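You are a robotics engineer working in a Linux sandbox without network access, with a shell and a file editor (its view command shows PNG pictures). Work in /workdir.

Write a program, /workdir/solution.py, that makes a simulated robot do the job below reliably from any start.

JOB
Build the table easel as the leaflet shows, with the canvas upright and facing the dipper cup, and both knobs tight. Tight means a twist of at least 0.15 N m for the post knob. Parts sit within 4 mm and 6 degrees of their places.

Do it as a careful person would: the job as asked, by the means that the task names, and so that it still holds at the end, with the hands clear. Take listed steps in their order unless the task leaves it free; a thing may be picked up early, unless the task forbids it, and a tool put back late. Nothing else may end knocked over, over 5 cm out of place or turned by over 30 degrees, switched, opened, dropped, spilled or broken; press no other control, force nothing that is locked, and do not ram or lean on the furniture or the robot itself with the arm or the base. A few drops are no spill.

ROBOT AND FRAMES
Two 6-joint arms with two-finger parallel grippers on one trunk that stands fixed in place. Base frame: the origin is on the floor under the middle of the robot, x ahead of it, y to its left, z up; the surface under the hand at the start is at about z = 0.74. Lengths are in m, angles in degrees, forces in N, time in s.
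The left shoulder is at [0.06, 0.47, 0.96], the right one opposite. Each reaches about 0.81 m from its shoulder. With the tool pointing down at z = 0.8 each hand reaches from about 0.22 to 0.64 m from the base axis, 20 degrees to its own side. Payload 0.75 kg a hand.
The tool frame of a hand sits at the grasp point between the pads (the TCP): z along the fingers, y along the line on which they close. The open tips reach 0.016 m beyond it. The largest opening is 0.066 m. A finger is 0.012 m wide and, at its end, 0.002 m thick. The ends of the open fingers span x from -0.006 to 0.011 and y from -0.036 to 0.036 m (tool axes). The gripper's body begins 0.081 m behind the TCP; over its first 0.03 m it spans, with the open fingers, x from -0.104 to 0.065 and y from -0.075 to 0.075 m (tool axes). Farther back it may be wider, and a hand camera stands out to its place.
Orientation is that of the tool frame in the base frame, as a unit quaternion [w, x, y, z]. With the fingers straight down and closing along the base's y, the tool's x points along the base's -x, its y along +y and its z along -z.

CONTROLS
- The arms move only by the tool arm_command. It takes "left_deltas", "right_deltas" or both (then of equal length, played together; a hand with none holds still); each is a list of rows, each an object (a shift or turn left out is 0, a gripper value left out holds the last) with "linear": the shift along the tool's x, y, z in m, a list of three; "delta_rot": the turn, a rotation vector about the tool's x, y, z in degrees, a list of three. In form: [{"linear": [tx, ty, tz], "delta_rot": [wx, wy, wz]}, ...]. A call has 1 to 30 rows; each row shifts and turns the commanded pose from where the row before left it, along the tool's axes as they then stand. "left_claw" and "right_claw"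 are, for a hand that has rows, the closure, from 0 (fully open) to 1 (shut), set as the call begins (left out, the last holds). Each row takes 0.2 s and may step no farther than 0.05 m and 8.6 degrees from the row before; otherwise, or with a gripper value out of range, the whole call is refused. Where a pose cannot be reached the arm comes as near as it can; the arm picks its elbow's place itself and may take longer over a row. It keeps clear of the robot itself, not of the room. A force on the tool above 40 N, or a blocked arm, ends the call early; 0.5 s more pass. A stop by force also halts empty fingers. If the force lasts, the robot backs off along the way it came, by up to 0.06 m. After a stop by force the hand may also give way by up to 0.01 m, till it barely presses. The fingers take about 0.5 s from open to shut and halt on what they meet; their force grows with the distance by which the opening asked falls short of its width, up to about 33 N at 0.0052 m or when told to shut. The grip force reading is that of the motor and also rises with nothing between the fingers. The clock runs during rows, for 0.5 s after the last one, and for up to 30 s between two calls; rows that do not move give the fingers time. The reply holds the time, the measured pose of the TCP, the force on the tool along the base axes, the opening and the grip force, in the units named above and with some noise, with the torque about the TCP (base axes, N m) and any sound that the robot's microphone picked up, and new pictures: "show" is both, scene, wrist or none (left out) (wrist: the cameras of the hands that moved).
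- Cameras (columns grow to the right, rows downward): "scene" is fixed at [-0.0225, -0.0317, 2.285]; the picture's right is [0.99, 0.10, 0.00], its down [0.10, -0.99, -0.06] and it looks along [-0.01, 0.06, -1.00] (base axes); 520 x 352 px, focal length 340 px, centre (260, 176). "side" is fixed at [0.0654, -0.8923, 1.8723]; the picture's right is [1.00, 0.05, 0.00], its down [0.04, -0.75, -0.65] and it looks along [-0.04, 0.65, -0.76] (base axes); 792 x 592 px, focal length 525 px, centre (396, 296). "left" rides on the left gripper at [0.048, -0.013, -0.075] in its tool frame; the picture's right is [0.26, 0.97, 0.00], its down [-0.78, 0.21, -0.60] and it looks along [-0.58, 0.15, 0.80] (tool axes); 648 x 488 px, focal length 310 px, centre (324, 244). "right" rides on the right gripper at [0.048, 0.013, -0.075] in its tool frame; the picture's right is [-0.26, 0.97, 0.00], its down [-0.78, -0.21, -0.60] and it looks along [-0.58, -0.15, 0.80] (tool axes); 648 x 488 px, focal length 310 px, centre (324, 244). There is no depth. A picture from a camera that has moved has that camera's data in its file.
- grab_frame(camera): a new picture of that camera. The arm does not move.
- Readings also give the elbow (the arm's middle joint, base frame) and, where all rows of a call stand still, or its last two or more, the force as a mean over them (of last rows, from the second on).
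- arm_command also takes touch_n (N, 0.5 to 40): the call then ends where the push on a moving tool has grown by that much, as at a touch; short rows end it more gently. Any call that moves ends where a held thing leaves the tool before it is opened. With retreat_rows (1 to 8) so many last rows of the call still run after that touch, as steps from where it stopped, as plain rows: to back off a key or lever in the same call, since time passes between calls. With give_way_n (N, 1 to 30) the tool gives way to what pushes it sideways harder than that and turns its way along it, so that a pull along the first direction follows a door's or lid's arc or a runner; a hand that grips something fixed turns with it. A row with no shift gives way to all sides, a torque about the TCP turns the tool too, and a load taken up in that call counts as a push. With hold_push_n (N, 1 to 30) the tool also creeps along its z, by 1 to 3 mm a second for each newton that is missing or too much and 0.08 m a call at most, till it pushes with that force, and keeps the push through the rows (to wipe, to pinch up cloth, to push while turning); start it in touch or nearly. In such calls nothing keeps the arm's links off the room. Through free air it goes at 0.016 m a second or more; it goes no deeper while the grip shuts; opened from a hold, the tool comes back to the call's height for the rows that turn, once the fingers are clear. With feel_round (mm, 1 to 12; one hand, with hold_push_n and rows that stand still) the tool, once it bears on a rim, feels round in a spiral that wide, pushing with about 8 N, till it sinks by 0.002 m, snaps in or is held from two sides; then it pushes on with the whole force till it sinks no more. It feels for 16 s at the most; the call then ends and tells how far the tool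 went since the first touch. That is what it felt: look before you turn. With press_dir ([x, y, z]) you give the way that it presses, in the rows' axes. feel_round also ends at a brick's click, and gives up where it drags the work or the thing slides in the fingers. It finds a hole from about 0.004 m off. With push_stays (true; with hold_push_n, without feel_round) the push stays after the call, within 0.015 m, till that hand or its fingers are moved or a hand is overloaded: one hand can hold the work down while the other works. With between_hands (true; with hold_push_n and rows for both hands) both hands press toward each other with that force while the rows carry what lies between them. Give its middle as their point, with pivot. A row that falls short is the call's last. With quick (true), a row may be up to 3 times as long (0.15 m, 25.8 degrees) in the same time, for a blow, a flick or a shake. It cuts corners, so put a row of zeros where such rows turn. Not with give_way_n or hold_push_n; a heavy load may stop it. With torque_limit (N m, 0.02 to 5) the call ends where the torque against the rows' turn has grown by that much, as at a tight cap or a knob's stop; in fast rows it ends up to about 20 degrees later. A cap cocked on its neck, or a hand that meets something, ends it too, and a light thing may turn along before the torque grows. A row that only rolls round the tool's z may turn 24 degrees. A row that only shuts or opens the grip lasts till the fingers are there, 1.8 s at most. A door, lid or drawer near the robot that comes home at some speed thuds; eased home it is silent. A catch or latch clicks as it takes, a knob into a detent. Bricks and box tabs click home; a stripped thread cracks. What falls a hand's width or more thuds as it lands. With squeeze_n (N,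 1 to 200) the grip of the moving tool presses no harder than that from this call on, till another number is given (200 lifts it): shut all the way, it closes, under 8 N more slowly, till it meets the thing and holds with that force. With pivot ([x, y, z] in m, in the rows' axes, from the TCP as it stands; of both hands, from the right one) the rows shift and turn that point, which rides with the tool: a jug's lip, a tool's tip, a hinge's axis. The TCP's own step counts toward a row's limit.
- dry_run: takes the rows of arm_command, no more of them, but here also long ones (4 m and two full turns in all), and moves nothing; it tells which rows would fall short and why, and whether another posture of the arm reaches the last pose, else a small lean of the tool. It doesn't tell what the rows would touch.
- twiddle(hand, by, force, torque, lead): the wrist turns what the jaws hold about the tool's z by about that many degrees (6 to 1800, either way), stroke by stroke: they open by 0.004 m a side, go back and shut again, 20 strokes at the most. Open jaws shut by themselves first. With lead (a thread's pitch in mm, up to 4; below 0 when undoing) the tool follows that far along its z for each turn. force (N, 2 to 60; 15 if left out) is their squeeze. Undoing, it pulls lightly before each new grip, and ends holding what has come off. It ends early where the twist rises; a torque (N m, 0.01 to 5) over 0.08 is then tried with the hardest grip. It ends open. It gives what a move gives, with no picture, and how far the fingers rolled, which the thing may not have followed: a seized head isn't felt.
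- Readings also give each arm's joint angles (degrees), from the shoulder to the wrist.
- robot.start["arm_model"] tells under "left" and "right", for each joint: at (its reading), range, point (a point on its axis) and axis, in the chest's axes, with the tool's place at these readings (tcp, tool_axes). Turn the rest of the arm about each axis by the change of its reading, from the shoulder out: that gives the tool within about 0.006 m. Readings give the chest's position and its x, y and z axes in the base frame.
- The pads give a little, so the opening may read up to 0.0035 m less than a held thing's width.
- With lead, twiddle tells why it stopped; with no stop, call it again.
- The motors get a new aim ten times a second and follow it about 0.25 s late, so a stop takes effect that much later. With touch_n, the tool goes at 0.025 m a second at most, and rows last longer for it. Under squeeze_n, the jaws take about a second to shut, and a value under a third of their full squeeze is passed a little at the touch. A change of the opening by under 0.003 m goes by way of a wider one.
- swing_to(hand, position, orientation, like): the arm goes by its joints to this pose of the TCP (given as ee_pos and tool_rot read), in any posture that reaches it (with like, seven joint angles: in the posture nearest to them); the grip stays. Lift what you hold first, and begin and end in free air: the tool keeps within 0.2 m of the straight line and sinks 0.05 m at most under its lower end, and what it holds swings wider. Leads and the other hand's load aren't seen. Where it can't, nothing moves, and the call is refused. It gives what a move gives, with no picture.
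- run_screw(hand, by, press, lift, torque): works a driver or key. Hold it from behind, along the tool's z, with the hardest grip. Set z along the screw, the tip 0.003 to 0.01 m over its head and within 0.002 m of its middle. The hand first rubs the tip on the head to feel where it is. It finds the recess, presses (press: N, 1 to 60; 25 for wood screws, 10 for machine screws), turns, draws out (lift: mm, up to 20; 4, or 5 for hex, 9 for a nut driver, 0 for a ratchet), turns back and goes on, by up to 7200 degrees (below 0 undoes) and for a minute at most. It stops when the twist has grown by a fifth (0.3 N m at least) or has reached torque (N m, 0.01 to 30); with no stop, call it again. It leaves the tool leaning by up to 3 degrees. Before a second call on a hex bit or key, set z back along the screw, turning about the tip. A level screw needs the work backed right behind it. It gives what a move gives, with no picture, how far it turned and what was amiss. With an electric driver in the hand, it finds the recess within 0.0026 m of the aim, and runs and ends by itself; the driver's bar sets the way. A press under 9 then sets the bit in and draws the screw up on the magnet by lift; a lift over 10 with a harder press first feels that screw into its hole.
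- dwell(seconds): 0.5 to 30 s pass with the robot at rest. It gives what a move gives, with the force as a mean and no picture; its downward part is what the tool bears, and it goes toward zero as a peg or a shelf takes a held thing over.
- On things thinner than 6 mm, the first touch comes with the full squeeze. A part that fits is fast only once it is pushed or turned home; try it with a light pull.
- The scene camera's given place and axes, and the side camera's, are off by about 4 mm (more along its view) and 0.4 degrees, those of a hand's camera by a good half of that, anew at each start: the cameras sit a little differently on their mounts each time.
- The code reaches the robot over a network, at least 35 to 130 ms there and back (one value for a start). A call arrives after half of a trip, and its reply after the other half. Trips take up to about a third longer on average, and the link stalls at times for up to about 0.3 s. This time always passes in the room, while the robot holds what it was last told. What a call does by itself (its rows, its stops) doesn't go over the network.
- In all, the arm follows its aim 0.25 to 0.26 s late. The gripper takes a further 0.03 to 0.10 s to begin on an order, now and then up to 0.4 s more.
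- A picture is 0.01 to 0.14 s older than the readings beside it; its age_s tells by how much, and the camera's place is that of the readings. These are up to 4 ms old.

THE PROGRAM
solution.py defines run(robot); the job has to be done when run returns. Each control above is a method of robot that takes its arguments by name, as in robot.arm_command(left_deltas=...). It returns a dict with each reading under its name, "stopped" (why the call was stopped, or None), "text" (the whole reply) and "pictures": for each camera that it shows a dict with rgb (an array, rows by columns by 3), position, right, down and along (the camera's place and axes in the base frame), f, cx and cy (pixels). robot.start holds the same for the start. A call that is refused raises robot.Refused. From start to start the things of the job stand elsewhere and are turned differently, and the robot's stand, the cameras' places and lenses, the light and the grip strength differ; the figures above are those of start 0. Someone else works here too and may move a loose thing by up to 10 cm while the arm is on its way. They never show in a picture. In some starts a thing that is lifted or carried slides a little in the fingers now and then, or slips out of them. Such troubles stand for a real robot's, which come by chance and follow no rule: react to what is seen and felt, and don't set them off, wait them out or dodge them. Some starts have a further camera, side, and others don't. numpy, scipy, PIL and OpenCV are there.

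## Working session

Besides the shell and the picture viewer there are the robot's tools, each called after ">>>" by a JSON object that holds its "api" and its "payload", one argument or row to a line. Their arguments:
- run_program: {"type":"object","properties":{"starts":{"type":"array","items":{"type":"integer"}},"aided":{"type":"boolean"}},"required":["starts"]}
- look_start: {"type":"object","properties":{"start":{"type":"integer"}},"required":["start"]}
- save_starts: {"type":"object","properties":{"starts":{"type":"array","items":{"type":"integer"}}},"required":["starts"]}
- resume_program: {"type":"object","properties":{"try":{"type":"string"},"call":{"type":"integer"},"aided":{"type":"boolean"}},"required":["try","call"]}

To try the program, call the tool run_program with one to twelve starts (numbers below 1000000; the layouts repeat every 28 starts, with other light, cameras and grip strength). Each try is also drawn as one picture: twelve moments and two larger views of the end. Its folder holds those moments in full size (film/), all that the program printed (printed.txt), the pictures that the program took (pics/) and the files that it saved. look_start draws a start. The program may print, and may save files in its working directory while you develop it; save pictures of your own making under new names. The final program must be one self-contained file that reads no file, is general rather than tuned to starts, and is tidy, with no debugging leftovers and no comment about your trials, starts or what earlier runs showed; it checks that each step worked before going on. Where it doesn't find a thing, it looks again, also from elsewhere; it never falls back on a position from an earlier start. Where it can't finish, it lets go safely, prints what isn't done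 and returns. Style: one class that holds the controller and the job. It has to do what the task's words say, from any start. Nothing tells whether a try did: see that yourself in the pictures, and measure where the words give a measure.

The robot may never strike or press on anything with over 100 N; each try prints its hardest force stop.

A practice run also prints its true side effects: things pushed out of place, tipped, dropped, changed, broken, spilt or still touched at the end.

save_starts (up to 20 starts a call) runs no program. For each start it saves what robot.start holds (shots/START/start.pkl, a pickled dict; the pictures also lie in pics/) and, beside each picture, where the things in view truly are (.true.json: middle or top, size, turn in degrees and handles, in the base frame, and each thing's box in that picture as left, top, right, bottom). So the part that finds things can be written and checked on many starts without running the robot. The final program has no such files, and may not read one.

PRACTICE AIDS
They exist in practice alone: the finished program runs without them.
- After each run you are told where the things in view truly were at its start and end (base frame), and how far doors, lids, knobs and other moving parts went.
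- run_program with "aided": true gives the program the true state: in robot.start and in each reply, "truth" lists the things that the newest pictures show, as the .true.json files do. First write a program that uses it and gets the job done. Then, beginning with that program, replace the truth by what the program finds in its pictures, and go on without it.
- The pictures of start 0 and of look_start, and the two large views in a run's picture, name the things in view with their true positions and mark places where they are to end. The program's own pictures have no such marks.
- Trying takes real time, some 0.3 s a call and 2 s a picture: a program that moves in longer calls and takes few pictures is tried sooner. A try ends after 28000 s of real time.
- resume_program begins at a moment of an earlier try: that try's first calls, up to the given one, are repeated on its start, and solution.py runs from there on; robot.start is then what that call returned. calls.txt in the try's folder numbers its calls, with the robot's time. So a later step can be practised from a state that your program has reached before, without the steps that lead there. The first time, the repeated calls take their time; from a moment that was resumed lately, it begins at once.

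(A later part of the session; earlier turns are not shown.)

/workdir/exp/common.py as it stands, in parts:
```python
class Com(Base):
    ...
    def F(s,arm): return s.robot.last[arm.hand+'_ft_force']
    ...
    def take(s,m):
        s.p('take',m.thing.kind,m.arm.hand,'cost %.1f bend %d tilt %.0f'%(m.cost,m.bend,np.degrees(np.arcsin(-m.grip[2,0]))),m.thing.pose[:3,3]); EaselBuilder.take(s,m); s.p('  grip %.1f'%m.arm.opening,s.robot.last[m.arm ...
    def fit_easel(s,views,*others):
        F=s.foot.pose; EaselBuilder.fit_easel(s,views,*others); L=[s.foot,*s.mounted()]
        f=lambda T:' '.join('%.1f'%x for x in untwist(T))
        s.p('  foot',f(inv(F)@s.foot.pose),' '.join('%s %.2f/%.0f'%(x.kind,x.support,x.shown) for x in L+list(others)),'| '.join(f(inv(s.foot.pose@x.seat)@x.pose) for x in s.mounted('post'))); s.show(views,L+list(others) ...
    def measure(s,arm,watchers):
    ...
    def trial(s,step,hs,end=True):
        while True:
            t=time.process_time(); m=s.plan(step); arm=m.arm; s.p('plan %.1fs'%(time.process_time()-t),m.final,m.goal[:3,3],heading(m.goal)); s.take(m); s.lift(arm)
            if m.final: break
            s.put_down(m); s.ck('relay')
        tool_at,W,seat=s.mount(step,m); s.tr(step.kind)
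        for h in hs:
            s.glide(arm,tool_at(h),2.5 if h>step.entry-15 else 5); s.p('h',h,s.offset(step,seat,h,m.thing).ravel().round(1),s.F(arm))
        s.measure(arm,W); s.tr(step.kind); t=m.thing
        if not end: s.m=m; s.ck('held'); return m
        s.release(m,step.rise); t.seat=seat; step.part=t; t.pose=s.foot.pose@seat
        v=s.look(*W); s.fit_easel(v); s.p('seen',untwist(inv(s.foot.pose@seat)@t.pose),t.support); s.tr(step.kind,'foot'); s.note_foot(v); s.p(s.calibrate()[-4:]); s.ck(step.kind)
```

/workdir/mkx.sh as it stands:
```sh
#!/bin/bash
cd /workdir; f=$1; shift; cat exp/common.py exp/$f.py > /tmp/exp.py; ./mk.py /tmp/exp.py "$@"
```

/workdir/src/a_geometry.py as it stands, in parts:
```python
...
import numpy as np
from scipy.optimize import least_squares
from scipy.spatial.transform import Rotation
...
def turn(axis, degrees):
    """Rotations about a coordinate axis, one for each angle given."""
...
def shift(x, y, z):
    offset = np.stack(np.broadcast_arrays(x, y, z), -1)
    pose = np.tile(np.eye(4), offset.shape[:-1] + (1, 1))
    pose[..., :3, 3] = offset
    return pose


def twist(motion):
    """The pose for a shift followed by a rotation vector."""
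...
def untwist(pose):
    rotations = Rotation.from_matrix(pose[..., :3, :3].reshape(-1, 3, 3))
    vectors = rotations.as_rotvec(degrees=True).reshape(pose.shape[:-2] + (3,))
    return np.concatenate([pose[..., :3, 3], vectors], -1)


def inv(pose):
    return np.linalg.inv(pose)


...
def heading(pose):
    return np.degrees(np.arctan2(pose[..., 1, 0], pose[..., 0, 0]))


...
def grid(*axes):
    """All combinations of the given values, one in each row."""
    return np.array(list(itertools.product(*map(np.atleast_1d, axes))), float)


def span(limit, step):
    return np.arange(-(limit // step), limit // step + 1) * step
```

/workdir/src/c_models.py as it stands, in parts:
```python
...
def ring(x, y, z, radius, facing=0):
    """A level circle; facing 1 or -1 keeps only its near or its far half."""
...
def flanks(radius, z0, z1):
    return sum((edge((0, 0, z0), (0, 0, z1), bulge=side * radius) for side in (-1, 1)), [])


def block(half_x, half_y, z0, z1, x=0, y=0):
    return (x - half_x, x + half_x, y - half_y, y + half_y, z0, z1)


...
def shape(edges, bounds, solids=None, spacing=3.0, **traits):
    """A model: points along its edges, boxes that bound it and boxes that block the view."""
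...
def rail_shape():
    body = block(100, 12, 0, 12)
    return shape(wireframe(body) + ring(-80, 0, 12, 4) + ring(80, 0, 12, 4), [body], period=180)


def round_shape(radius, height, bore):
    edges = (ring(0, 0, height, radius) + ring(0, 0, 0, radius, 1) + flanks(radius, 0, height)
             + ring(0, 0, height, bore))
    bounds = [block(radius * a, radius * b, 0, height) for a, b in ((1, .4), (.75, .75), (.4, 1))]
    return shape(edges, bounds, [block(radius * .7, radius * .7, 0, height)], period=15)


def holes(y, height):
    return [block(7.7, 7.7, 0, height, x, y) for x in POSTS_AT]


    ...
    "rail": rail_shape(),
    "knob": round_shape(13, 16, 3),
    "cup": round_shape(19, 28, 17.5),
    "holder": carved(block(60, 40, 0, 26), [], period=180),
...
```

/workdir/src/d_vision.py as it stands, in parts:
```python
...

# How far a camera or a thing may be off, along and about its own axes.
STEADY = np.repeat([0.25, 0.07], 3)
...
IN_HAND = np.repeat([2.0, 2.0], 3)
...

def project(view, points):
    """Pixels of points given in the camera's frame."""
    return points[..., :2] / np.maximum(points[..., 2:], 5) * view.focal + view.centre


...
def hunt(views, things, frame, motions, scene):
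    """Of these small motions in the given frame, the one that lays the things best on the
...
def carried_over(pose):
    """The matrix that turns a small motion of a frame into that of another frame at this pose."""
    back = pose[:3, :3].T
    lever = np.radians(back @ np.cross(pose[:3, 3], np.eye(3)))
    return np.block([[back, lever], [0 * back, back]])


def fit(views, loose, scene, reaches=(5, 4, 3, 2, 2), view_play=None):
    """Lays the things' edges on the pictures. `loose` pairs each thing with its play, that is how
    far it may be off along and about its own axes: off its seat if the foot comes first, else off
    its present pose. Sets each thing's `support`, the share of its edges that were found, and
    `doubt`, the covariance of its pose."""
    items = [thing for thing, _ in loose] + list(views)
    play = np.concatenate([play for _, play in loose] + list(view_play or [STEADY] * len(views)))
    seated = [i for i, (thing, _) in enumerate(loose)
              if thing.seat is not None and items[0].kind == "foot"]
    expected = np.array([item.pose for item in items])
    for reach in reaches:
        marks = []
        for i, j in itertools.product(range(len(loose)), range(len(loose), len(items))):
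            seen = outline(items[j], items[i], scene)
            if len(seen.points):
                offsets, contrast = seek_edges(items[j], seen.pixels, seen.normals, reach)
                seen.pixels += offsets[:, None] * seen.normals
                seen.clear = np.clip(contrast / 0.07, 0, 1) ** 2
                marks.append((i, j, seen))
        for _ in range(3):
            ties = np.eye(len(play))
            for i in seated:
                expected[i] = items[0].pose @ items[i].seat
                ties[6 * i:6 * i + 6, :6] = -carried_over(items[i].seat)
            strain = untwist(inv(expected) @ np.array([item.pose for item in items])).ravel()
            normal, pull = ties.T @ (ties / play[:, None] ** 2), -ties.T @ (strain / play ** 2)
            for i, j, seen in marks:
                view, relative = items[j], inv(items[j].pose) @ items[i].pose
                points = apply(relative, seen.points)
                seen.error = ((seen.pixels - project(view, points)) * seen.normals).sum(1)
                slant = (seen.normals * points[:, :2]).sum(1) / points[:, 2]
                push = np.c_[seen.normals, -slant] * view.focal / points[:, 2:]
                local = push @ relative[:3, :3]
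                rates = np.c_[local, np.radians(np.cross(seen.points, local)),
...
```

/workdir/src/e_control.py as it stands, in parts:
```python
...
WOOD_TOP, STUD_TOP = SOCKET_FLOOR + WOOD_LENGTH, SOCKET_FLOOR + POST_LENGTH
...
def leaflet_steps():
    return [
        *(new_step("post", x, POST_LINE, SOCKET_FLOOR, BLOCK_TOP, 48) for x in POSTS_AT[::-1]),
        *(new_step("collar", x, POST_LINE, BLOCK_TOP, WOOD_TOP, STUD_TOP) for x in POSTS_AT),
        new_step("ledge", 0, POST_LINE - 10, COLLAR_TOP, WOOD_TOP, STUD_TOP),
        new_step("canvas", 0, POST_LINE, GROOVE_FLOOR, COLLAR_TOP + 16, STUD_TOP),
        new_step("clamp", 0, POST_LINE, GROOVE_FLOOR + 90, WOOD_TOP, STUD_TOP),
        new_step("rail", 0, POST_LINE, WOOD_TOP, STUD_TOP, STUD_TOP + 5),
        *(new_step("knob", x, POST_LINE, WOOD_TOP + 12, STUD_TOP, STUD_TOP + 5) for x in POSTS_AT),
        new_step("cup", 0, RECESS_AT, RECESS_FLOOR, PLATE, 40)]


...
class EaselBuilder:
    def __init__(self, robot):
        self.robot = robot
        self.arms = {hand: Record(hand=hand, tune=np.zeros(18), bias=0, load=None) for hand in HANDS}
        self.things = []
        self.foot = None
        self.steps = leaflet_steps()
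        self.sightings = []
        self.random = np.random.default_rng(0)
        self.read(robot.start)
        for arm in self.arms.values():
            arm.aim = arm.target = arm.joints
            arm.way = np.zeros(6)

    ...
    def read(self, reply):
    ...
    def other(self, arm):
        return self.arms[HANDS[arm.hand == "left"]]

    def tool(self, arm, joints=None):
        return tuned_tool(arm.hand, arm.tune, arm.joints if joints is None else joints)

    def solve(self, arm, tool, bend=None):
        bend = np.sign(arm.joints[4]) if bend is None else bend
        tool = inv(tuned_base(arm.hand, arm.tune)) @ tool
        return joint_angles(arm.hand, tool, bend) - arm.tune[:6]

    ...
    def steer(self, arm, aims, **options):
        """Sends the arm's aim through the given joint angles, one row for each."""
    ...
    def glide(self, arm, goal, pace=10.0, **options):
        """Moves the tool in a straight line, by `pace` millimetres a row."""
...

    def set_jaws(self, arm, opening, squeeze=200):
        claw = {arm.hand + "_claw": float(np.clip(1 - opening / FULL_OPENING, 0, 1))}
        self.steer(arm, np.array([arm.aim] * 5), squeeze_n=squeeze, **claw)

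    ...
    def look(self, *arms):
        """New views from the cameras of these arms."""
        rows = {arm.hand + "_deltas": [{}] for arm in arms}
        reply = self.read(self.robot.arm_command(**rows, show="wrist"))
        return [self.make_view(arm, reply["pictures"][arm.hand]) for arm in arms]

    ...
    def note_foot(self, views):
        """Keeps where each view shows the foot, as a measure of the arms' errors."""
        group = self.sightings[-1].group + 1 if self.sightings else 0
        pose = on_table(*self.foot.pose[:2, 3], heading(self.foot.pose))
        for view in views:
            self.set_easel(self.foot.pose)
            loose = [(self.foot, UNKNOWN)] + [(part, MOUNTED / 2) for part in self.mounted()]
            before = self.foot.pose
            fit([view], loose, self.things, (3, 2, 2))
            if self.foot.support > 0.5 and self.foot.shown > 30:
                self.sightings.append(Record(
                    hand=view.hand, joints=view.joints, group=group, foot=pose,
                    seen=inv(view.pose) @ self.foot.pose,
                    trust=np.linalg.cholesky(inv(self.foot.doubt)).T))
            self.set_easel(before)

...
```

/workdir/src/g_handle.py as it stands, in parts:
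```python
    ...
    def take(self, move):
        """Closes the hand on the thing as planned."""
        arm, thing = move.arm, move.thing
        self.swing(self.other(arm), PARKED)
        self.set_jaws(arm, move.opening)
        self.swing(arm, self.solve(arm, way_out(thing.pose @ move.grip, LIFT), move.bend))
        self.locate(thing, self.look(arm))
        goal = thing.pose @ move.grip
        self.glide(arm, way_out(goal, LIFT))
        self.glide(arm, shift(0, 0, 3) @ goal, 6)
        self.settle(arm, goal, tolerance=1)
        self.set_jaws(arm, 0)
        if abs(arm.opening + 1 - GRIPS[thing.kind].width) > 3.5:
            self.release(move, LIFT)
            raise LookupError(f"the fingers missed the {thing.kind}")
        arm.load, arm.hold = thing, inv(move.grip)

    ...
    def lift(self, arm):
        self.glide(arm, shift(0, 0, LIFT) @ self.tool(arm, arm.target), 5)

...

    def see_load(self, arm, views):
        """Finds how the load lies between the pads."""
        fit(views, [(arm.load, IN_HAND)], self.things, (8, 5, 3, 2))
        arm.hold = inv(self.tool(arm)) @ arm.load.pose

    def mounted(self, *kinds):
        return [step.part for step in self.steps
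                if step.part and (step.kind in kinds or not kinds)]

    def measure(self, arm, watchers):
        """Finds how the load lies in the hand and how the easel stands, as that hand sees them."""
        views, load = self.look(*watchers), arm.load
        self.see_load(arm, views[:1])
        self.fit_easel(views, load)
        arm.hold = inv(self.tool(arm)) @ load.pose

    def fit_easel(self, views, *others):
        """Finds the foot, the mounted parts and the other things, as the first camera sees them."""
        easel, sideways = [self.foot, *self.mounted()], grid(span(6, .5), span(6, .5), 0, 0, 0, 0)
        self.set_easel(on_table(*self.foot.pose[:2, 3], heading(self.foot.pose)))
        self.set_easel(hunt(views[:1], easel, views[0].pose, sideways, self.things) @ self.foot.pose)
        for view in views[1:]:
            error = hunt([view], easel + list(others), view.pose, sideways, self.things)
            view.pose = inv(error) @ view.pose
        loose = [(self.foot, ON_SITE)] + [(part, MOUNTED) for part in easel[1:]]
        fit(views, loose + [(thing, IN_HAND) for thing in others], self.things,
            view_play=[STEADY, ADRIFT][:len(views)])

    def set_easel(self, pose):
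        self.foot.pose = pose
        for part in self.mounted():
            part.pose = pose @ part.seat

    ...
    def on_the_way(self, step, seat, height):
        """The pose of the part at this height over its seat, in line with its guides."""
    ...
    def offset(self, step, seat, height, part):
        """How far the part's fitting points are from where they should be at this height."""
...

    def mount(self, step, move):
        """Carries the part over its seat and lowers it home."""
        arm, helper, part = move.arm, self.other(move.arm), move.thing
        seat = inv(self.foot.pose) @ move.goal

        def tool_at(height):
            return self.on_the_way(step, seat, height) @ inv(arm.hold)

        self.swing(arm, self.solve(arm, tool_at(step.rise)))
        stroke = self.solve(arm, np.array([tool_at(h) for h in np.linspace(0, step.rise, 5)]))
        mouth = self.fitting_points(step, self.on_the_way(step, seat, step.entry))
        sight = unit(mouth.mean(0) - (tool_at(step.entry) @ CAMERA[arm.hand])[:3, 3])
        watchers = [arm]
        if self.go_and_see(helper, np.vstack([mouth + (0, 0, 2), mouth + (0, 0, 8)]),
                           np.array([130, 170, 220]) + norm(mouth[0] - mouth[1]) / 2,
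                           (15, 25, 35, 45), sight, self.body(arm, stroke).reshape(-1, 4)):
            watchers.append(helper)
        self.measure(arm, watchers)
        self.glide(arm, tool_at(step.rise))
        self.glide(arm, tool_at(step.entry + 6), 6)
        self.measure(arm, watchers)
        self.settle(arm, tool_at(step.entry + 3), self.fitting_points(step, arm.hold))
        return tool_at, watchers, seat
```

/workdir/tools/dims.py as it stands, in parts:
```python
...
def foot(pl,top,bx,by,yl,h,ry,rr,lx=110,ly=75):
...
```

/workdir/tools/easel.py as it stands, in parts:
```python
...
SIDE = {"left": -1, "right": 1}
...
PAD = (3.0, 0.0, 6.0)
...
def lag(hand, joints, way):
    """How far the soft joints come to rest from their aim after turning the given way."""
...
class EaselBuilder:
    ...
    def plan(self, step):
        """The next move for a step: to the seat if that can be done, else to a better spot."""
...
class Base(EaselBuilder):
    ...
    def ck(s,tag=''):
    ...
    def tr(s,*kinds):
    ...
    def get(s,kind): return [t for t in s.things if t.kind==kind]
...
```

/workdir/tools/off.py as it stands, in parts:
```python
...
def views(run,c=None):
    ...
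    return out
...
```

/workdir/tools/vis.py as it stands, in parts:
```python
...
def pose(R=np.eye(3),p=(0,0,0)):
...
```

View /workdir/view/a.png

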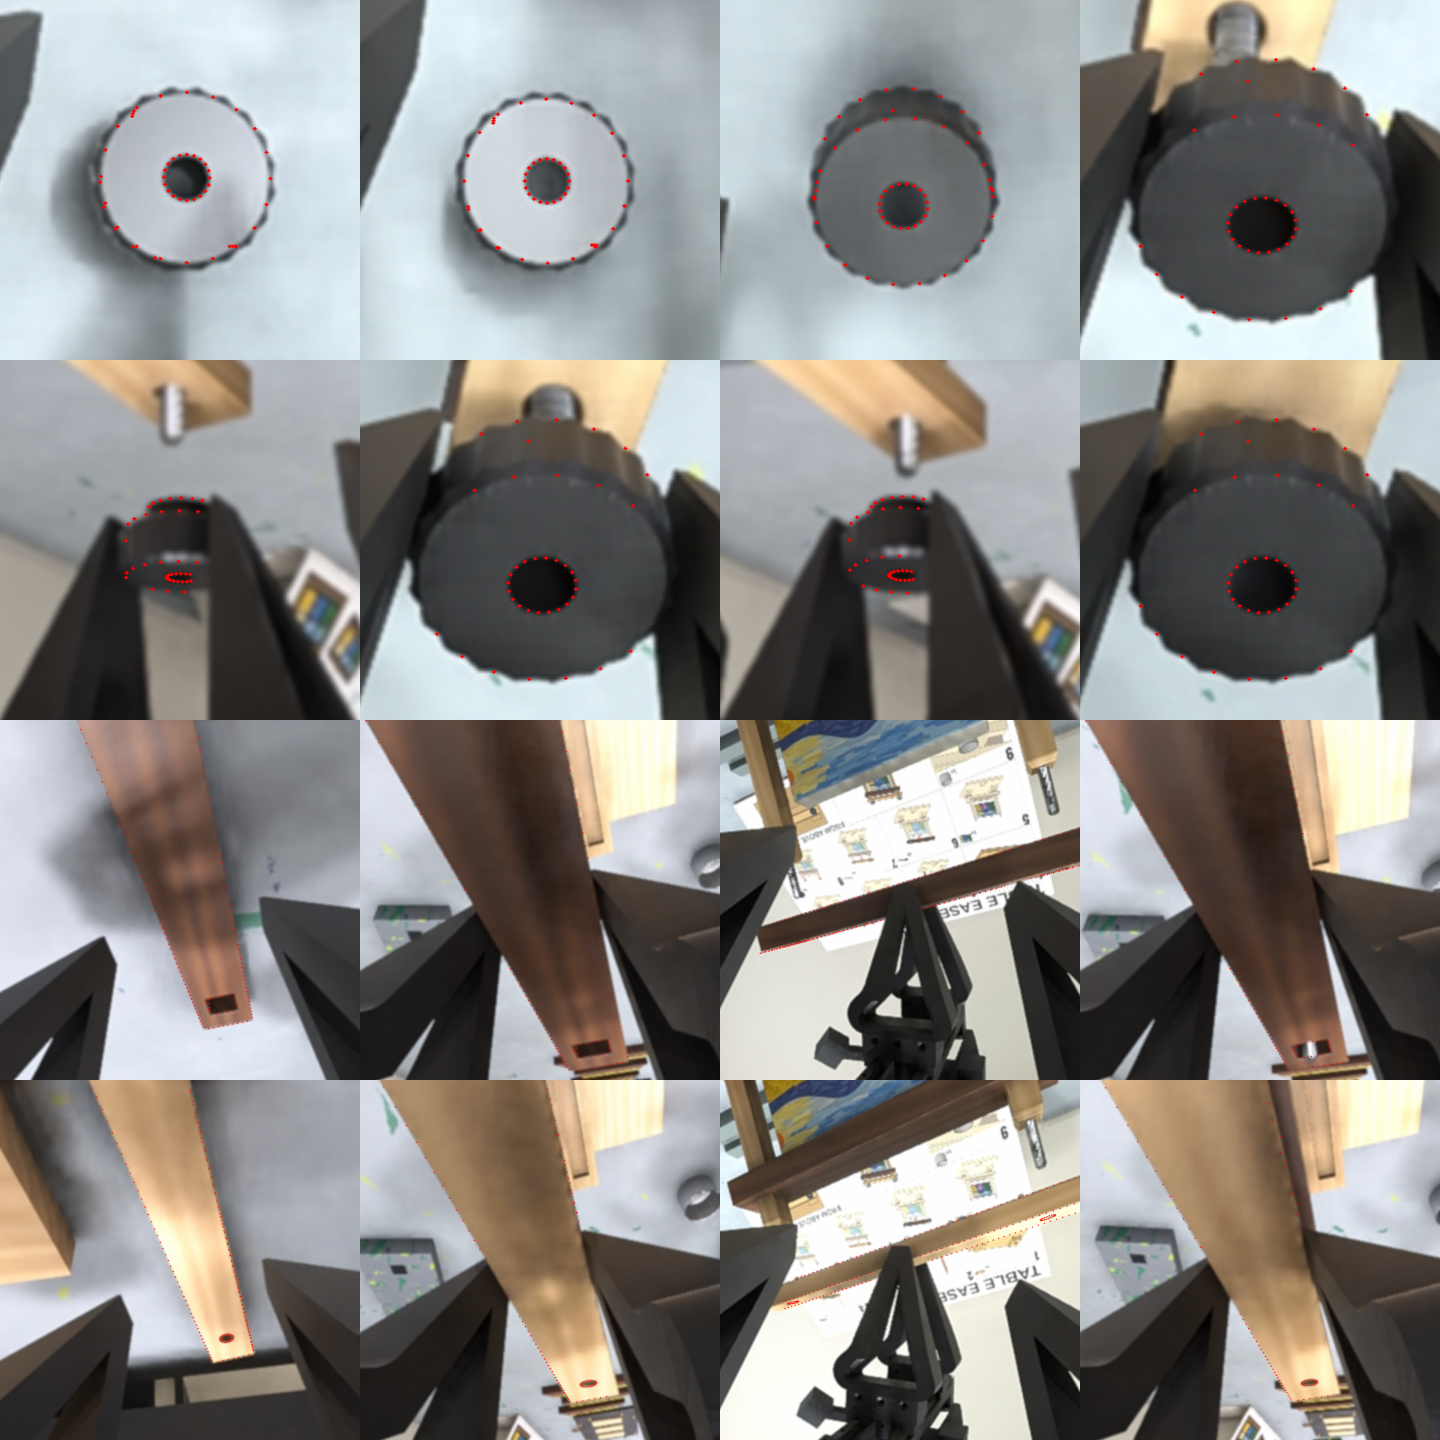

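```bash
cd /workdir && python3 - <<'E'
p='src/c_models.py'; s=open(p).read()
s=s.replace("ring(-80, 0, 12, 4) + ring(80, 0, 12, 4)","ring(-80, 0, 12, 3.6) + ring(80, 0, 12, 3.6)")
i=s.index('def round_shape'); j=s.index('def holes')
s=s[:i]+'''def round_shape(bore, *drums):
    """Cylinders (radius, z0, z1), the widest first and with a bore in its top."""
    radius, _, height = drums[0]
    edges = ring(0, 0, height, radius) + ring(0, 0, height, bore)
    cores = []
    for r, z0, z1 in drums:
        edges += ring(0, 0, z0, r, 1) + flanks(r, z0, z1)
        cores += [block(r * a, r * b, z0, z1) for a, b in ((.95, .26), (.7, .7), (.26, .95))]
    bounds = [block(radius * a, radius * b, 0, height) for a, b in ((1, .4), (.75, .75), (.4, 1))]
    return shape(edges, bounds, cores, period=15)


'''+s[j:]
s=s.replace("round_shape(13, 16, 3)","round_shape(3.45, (12.75, 4.7, 16), (8, 0, 4.7))").replace("round_shape(19, 28, 17.5)","round_shape(17.5, (19, 0, 28))")
s=s.replace("block(7.7, 7.7, 0, height, x, y)","block(7.5, 7.5, 0, height, x, y)")
open(p,'w').write(s)
p='src/a_geometry.py'; s=open(p).read()
s=s.replace("from scipy.optimize","from scipy.linalg import block_diag\nfrom scipy.optimize")
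open(p,'w').write(s)
p='src/d_vision.py'; s=open(p).read()
i=s.index('# How far a camera'); j=s.index('def project')
s=s[:i]+'''# How firmly a camera or a thing is held: the inverse of its play along and about its own axes.
STEADY, ADRIFT, UNKNOWN, ON_TABLE, ON_SITE, MOUNTED, BETWEEN_PADS = (
    np.diag(1 / np.array(play)) for play in (
        (.25, .25, .25, .07, .07, .07), (2, 2, 2, .4, .4, .4), (30, 30, 30, 8, 8, 8),
        (8, 8, .7, .2, .2, 8), (3, 3, 1.5, .4, .4, 1.5), (.4, .4, .5, .4, .4, 1.5),
        (2, .7, 2, .6, 2, .6)))


'''+s[j:]
s=s.replace('''def fit(views, loose, scene, reaches=(5, 4, 3, 2, 2), view_play=None):
    """Lays the things' edges on the pictures. `loose` pairs each thing with its play, that is how
    far it may be off along and about its own axes: off its seat if the foot comes first, else off
    its present pose. Sets''','''def fit(views, loose, scene, reaches=(5, 4, 3, 2, 2), view_holds=None):
    """Lays the things' edges on the pictures. `loose` pairs each thing with how firmly it is held:
    to its seat if the foot comes first, else to its present pose.
    Sets''')
s=s.replace("    play = np.concatenate([play for _, play in loose] + list(view_play or [STEADY] * len(views)))\n","    firm = block_diag(*(hold for _, hold in loose), *(view_holds or [STEADY] * len(views)))\n")
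s=s.replace("ties = np.eye(len(play))","ties = np.eye(len(firm))")
s=s.replace("normal, pull = ties.T @ (ties / play[:, None] ** 2), -ties.T @ (strain / play ** 2)","ties = firm @ ties\n            normal, pull = ties.T @ ties, -ties.T @ firm @ strain")
open(p,'w').write(s)
p='src/e_control.py'; s=open(p).read()
s=s.replace("MOUNTED / 2","MOUNTED * 2").replace("GROOVE_FLOOR + 90, WOOD_TOP","GROOVE_FLOOR + 86, WOOD_TOP")
s=s.replace('''            arm.aim = arm.target = arm.joints
        if arm.load and''','''            arm.aim, arm.target = arm.joints - lag(arm.hand, arm.joints, 0) - arm.bias, arm.joints
        if arm.load and''')
s=s.replace('''    def set_jaws(''','''    def roll(self, arm, degrees, pace=23.0, **options):
        """Turns the hand about its own axis, clockwise as seen along the fingers."""
        change = np.array([0, 0, 0, 0, 0, SIDE[arm.hand] * degrees])
        steps = np.linspace(0, 1, int(abs(degrees) / pace) + 2)[1:, None]
        arm.target = arm.target + change
        return self.steer(arm, arm.aim + steps * change, **options)

    def set_jaws(''')
open(p,'w').write(s)
p='src/g_handle.py'; s=open(p).read()
s=s.replace("arm.load, arm.hold = thing, inv(move.grip)","arm.load, arm.grip, arm.hold = thing, move.grip, inv(move.grip)")
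i=s.index('    def see_load'); j=s.index('    def mounted(')
s=s[:i]+'''    def see_load(self, arm, views):
        """Finds how the load lies between the pads, where it can slide and swing but not askew.
        Gives how firmly they hold it."""
        load, pad = arm.load, self.tool(arm) @ shift(*PAD)
        ideal = self.tool(arm) @ inv(arm.grip)
        slid = untwist(inv(pad) @ load.pose @ inv(ideal) @ pad) * (1, 0, 1, 0, 1, 0)
        load.pose = pad @ twist(slid) @ inv(pad) @ ideal
        firm = BETWEEN_PADS @ carried_over(inv(load.pose) @ pad)
        slides = grid(span(10, 1), 0, span(10, 1), 0, span(14, 1), 0)
        tries = []
        for start in (load.pose, hunt(views, [load], pad, slides, self.things) @ load.pose):
            load.pose = start
            fit(views, [(load, firm)], self.things, (6, 4, 3, 2))
            tries.append((load.support - 0.08 * len(tries), load.pose))
        load.support, load.pose = max(tries, key=lambda result: result[0])
        arm.hold = inv(self.tool(arm)) @ load.pose
        return firm

'''+s[j:]
s=s.replace('''        self.see_load(arm, views[:1])
        self.fit_easel(views, load)''','''        self.fit_easel(views, (load, self.see_load(arm, views[:1])))''')
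s=s.replace("easel + list(others), view.pose","easel + [thing for thing, _ in others], view.pose")
s=s.replace('''        fit(views, loose + [(thing, IN_HAND) for thing in others], self.things,
            view_play=[STEADY, ADRIFT][:len(views)])''','''        fit(views, loose + list(others), self.things, view_holds=[STEADY, ADRIFT][:len(views)])''')
s=s.replace('''        seat = inv(self.foot.pose) @ move.goal

        def tool_at(height):
            return self.on_the_way(step, seat, height) @ inv(arm.hold)

''','''        seat = step.seat @ turn(Z, 90 * np.round(heading(inv(self.foot.pose) @ move.goal) / 90))

        def tool_at(height):
            return self.on_the_way(step, seat, height) @ inv(arm.hold)

        if step.kind == "knob":
            seat = seat @ turn(Z, 150 + SIDE[arm.hand] * self.solve(arm, tool_at(0))[5])
''')
open(p,'w').write(s)
p='exp/common.py'; s=open(p).read()
s=s.replace("EaselBuilder.fit_easel(s,views,*others);","EaselBuilder.fit_easel(s,views,*others); others=[o[0] for o in others];")
s=s.replace("for x in L+list(others)),'| '.join(f(inv(s.foot.pose@x.seat)@x.pose) for x in s.mounted('post')))","for x in (L[:3]+L[3:][-1:]+others)))")
s=s.replace("s.m=m; s.ck('held')","s.m=m; s.seat=seat; s.ck('held')")
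open(p,'w').write(s)
E
cat > exp/e8.py <<'E'
class Dev(Com):
    def kn(s):
        for t in s.robot.truth:
            if t['name']=='post knob' and t['centre'][2]>.8: return t['centre'],t['yaw'],t['tilt']
    def main(s):
        st=leaflet_steps()
        for a,b in zip(s.steps,st):
            b.part=a.part
            if a.kind=='clamp': a.part.seat=a.part.seat.copy(); a.part.seat[2,3]=b.seat[2,3]
        s.steps=st; s.set_easel(s.foot.pose)
        step=s.steps[8]; m=s.plan(step); arm=m.arm; s.take(m); s.lift(arm); o=s.other(arm)
        at,W,seat=s.mount(step,m); s.p(s.kn(),arm.joints)
        for h in (8,5):
            s.glide(arm,at(h),1.5); s.look(o); s.p('h',h,s.offset(step,seat,h,m.thing)[0].round(1),s.F(arm),s.kn())
        s.m=m; s.seat=seat; s.ck('on stud')
        for k in range(8):
            r=s.roll(arm,300,torque_limit=.2); s.look(o); s.p('roll',arm.joints[5],arm.aim[5],s.offset(step,seat,0,m.thing)[0].round(1),s.F(arm),r['left_wrist_torque'],r.get('heard'),s.kn())
            if r['stopped']: break
            arm.load=None; s.set_jaws(arm,38); s.roll(arm,-300); s.glide(arm,shift(0,0,-.8)@s.tool(arm,arm.target)); s.set_jaws(arm,0); s.p('   regrip',arm.opening,s.tool(arm)[:3,3]); arm.load=m.thing; s.ck()
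        s.tr('foot')
E
./mkx.sh e8 025 435
```

```text
(no output)
```

>>> {"api": "resume_program", "payload": {
  "try": "025_start2",
  "call": 435,
  "aided": true
}}

```text
start 2: the program ran to its end; ended at 780 s after 51 calls; force stops 0; side effects: ea nut1 is still touched; picture: runs/029_start2/film.png
truly, at the start (base frame, m): easel foot middle [0.369, 0.048, 0.759], turned -103.0 degrees; easel post middle [0.58, 0.251, 0.851], turned -107.0 degrees; square collar middle [0.46, 0.269, 0.753], turned -157.0 degrees; easel post middle [0.559, 0.184, 0.851], turned -107.0 degrees; square collar middle [0.376, 0.229, 0.753], turned -143.0 degrees; grooved ledge middle [0.377, 0.399, 0.748], turned 48.0 degrees; landscape canvas middle [0.519, -0.185, 0.791], turned -92.0 degrees; clamp bar middle [0.473, -0.321, 0.748], turned 163.0 degrees; head rail middle [0.286, -0.153, 0.746], turned -171.0 degrees; dipper cup middle [0.224, 0.194, 0.754], turned 30.0 degrees; post knob middle [0.526, -0.069, 0.748], turned 117.0 degrees; post knob middle [0.515, -0.015, 0.748], turned -76.0 degrees; post holder middle [0.57, 0.217, 0.753], turned -107.0 degrees; canvas rest middle [0.519, -0.185, 0.748], turned -92.0 degrees
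truly, at the end (base frame, m): easel foot middle [0.342, 0.007, 0.765], turned -92.0 degrees; easel post middle [0.378, 0.084, 0.858], turned 178.0 degrees; square collar middle [0.365, -0.074, 0.795], turned -92.0 degrees; easel post middle [0.372, -0.075, 0.858], turned 178.0 degrees; grooved ledge middle [0.36, 0.005, 0.816], turned -92.0 degrees; landscape canvas middle [0.376, 0.004, 0.863], turned -92.0 degrees; clamp bar middle [0.381, 0.003, 0.912], turned -93.0 degrees; head rail middle [0.385, 0.002, 0.945], turned 87.0 degrees; dipper cup middle [0.224, 0.194, 0.754], turned 30.0 degrees; post knob middle [0.526, -0.069, 0.748], turned 117.0 degrees; post knob middle [0.391, 0.081, 0.961], turned -173.0 degrees; post holder middle [0.569, 0.218, 0.753], turned -107.0 degrees; canvas rest middle [0.519, -0.185, 0.748], turned -92.0 degrees; leaflet middle [0.704, -0.105, 0.873], turned -87.0 degrees
d [-0.8 -0.5 -2.   0.  -1.8  0. ]
[453 718s]   foot 0.3 -0.2 -1.4 0.1 -0.2 0.1 foot 0.88/30 post 0.00/0 post 0.76/15 rail 0.79/70 knob 0.90/66
[453 718s]   hold [ 0.4  0.   0.5 -0.1 -0.4  0. ]
[457 724s]   settled in 4 [ 0.06 -0.25  0.48  0.06 -0.25  0.48]
[457 724s] ([0.365, 0.08, 0.971], -81.0, 2) [ 51.84  31.31  59.75  -0.89  92.73 150.51]
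[459 727s] h 8 [-0.2  0.1 -0.2] [1.8, -1.1, 2.3] ([0.365, 0.08, 0.963], -81.0, 2)
[461 729s] h 5 [ 0.4 -1.   1.2] [2.5, -3.0, 10.3] ([0.366, 0.079, 0.962], -81.0, 1)
[461 729s] CK on stud
[463 733s] roll -149.0259736320641 -149.39497951893003 [ 1.1 -1.7  4.7] [-0.3, 0.0, 5.3] [-0.09, -0.06, 0.01] None ([0.366, 0.079, 0.961], -20.0, 1)
[467 741s]    regrip 25.0 [371.77  81.8  967.54]
[467 741s] CK 
[469 745s] roll -149.07543267938055 -149.3925282218214 [ 0.6 -0.7 -0.4] [0.8, -1.2, 2.4] [0.0, -0.01, 0.03] None ([0.366, 0.08, 0.96], 43.0, 1)
[473 753s]    regrip 24.8 [370.96  81.98 966.13]
[473 753s] CK 
[475 757s] roll -148.76061705488056 -149.39008353052242 [ 0.6 -0.1 -1.6] [0.7, 0.4, 0.2] [-0.17, -0.11, 0.1] None ([0.367, 0.08, 0.96], 107.0, 1)
[479 764s]    regrip 24.400000000000002 [371.26  81.77 966.14]
[479 764s] CK 
[481 768s] roll -148.35528508645837 -149.38764534638102 [ 1.5 -0.6 -1.6] [2.0, -3.0, 4.6] [-0.13, -0.06, 0.15] None ([0.368, 0.08, 0.959], 173.0, 1)
[485 777s]    regrip 0.1 [362.5   74.06 965.38]
[485 777s] CK 
Traceback (most recent call last):
  File "solution.py", line 1212, in run
    try: c.main()
         ~~~~~~^^
  File "solution.py", line 1263, in main
    r=s.roll(arm,300,torque_limit=.2); s.look(o); s.p('roll',arm.joints[5],arm.aim[5],s.offset(step,seat,0,m.thing)[0].round(1),s.F(arm),r['left_wrist_torque'],r.get('heard'),s.kn())
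  File "solution.py", line 809, in roll
    return self.steer(arm, arm.aim + steps * change, **options)
           ~~~~~~~~~~^^^^^^^^^^^^^^^^^^^^^^^^^^^^^^^^^^^^^^^^^^
  File "solution.py", line 1192, in steer
    q0=arm.joints; a0=arm.aim; r=EaselBuilder.steer(s,arm,aims,**o); s.moves.append((s.robot.n,'steer',arm.hand,q0,a0,np.array(aims),arm.joints,arm.load and arm.load.kind)); return r
                                 ~~~~~~~~~~~~~~~~~~^^^^^^^^^^^^^^^^
  File "solution.py", line 756, in steer
    reply = self.take_note(arm, self.robot.arm_command(**part, **options))
  File "solution.py", line 768, in take_note
    raise LookupError(f"the {lost.kind} slipped out of the fingers")
LookupError: the knob slipped out of the fingers
[486 780s] CK end
real 206 s cpu 8
```

```bash
cd /workdir && ls && wc -l src/*.py exp/*.py tools/*.py
```

```text
exp
mk.py
mkx.sh
pics
py
runs
shots
solution.py
src
st
start0
tools
view
    90 src/a_geometry.py
   109 src/b_arm.py
   173 src/c_models.py
   173 src/d_vision.py
   359 src/e_control.py
    86 src/f_plan.py
   155 src/g_handle.py
     3 src/z_main.py
    32 exp/common.py
    27 exp/e1.py
    14 exp/e2.py
    28 exp/e3.py
     9 exp/e4.py
    23 exp/e5.py
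     5 exp/e6.py
    11 exp/e7.py
    20 exp/e8.py
    77 tools/base.py
    66 tools/devlib.py
    28 tools/dims.py
  1214 tools/easel.py
    71 tools/geo.py
    22 tools/k.py
    15 tools/k2.py
    50 tools/k3.py
    21 tools/lagfit.py
    17 tools/lay.py
    26 tools/lay2.py
    16 tools/off.py
   104 tools/vis.py
  3044 total
```

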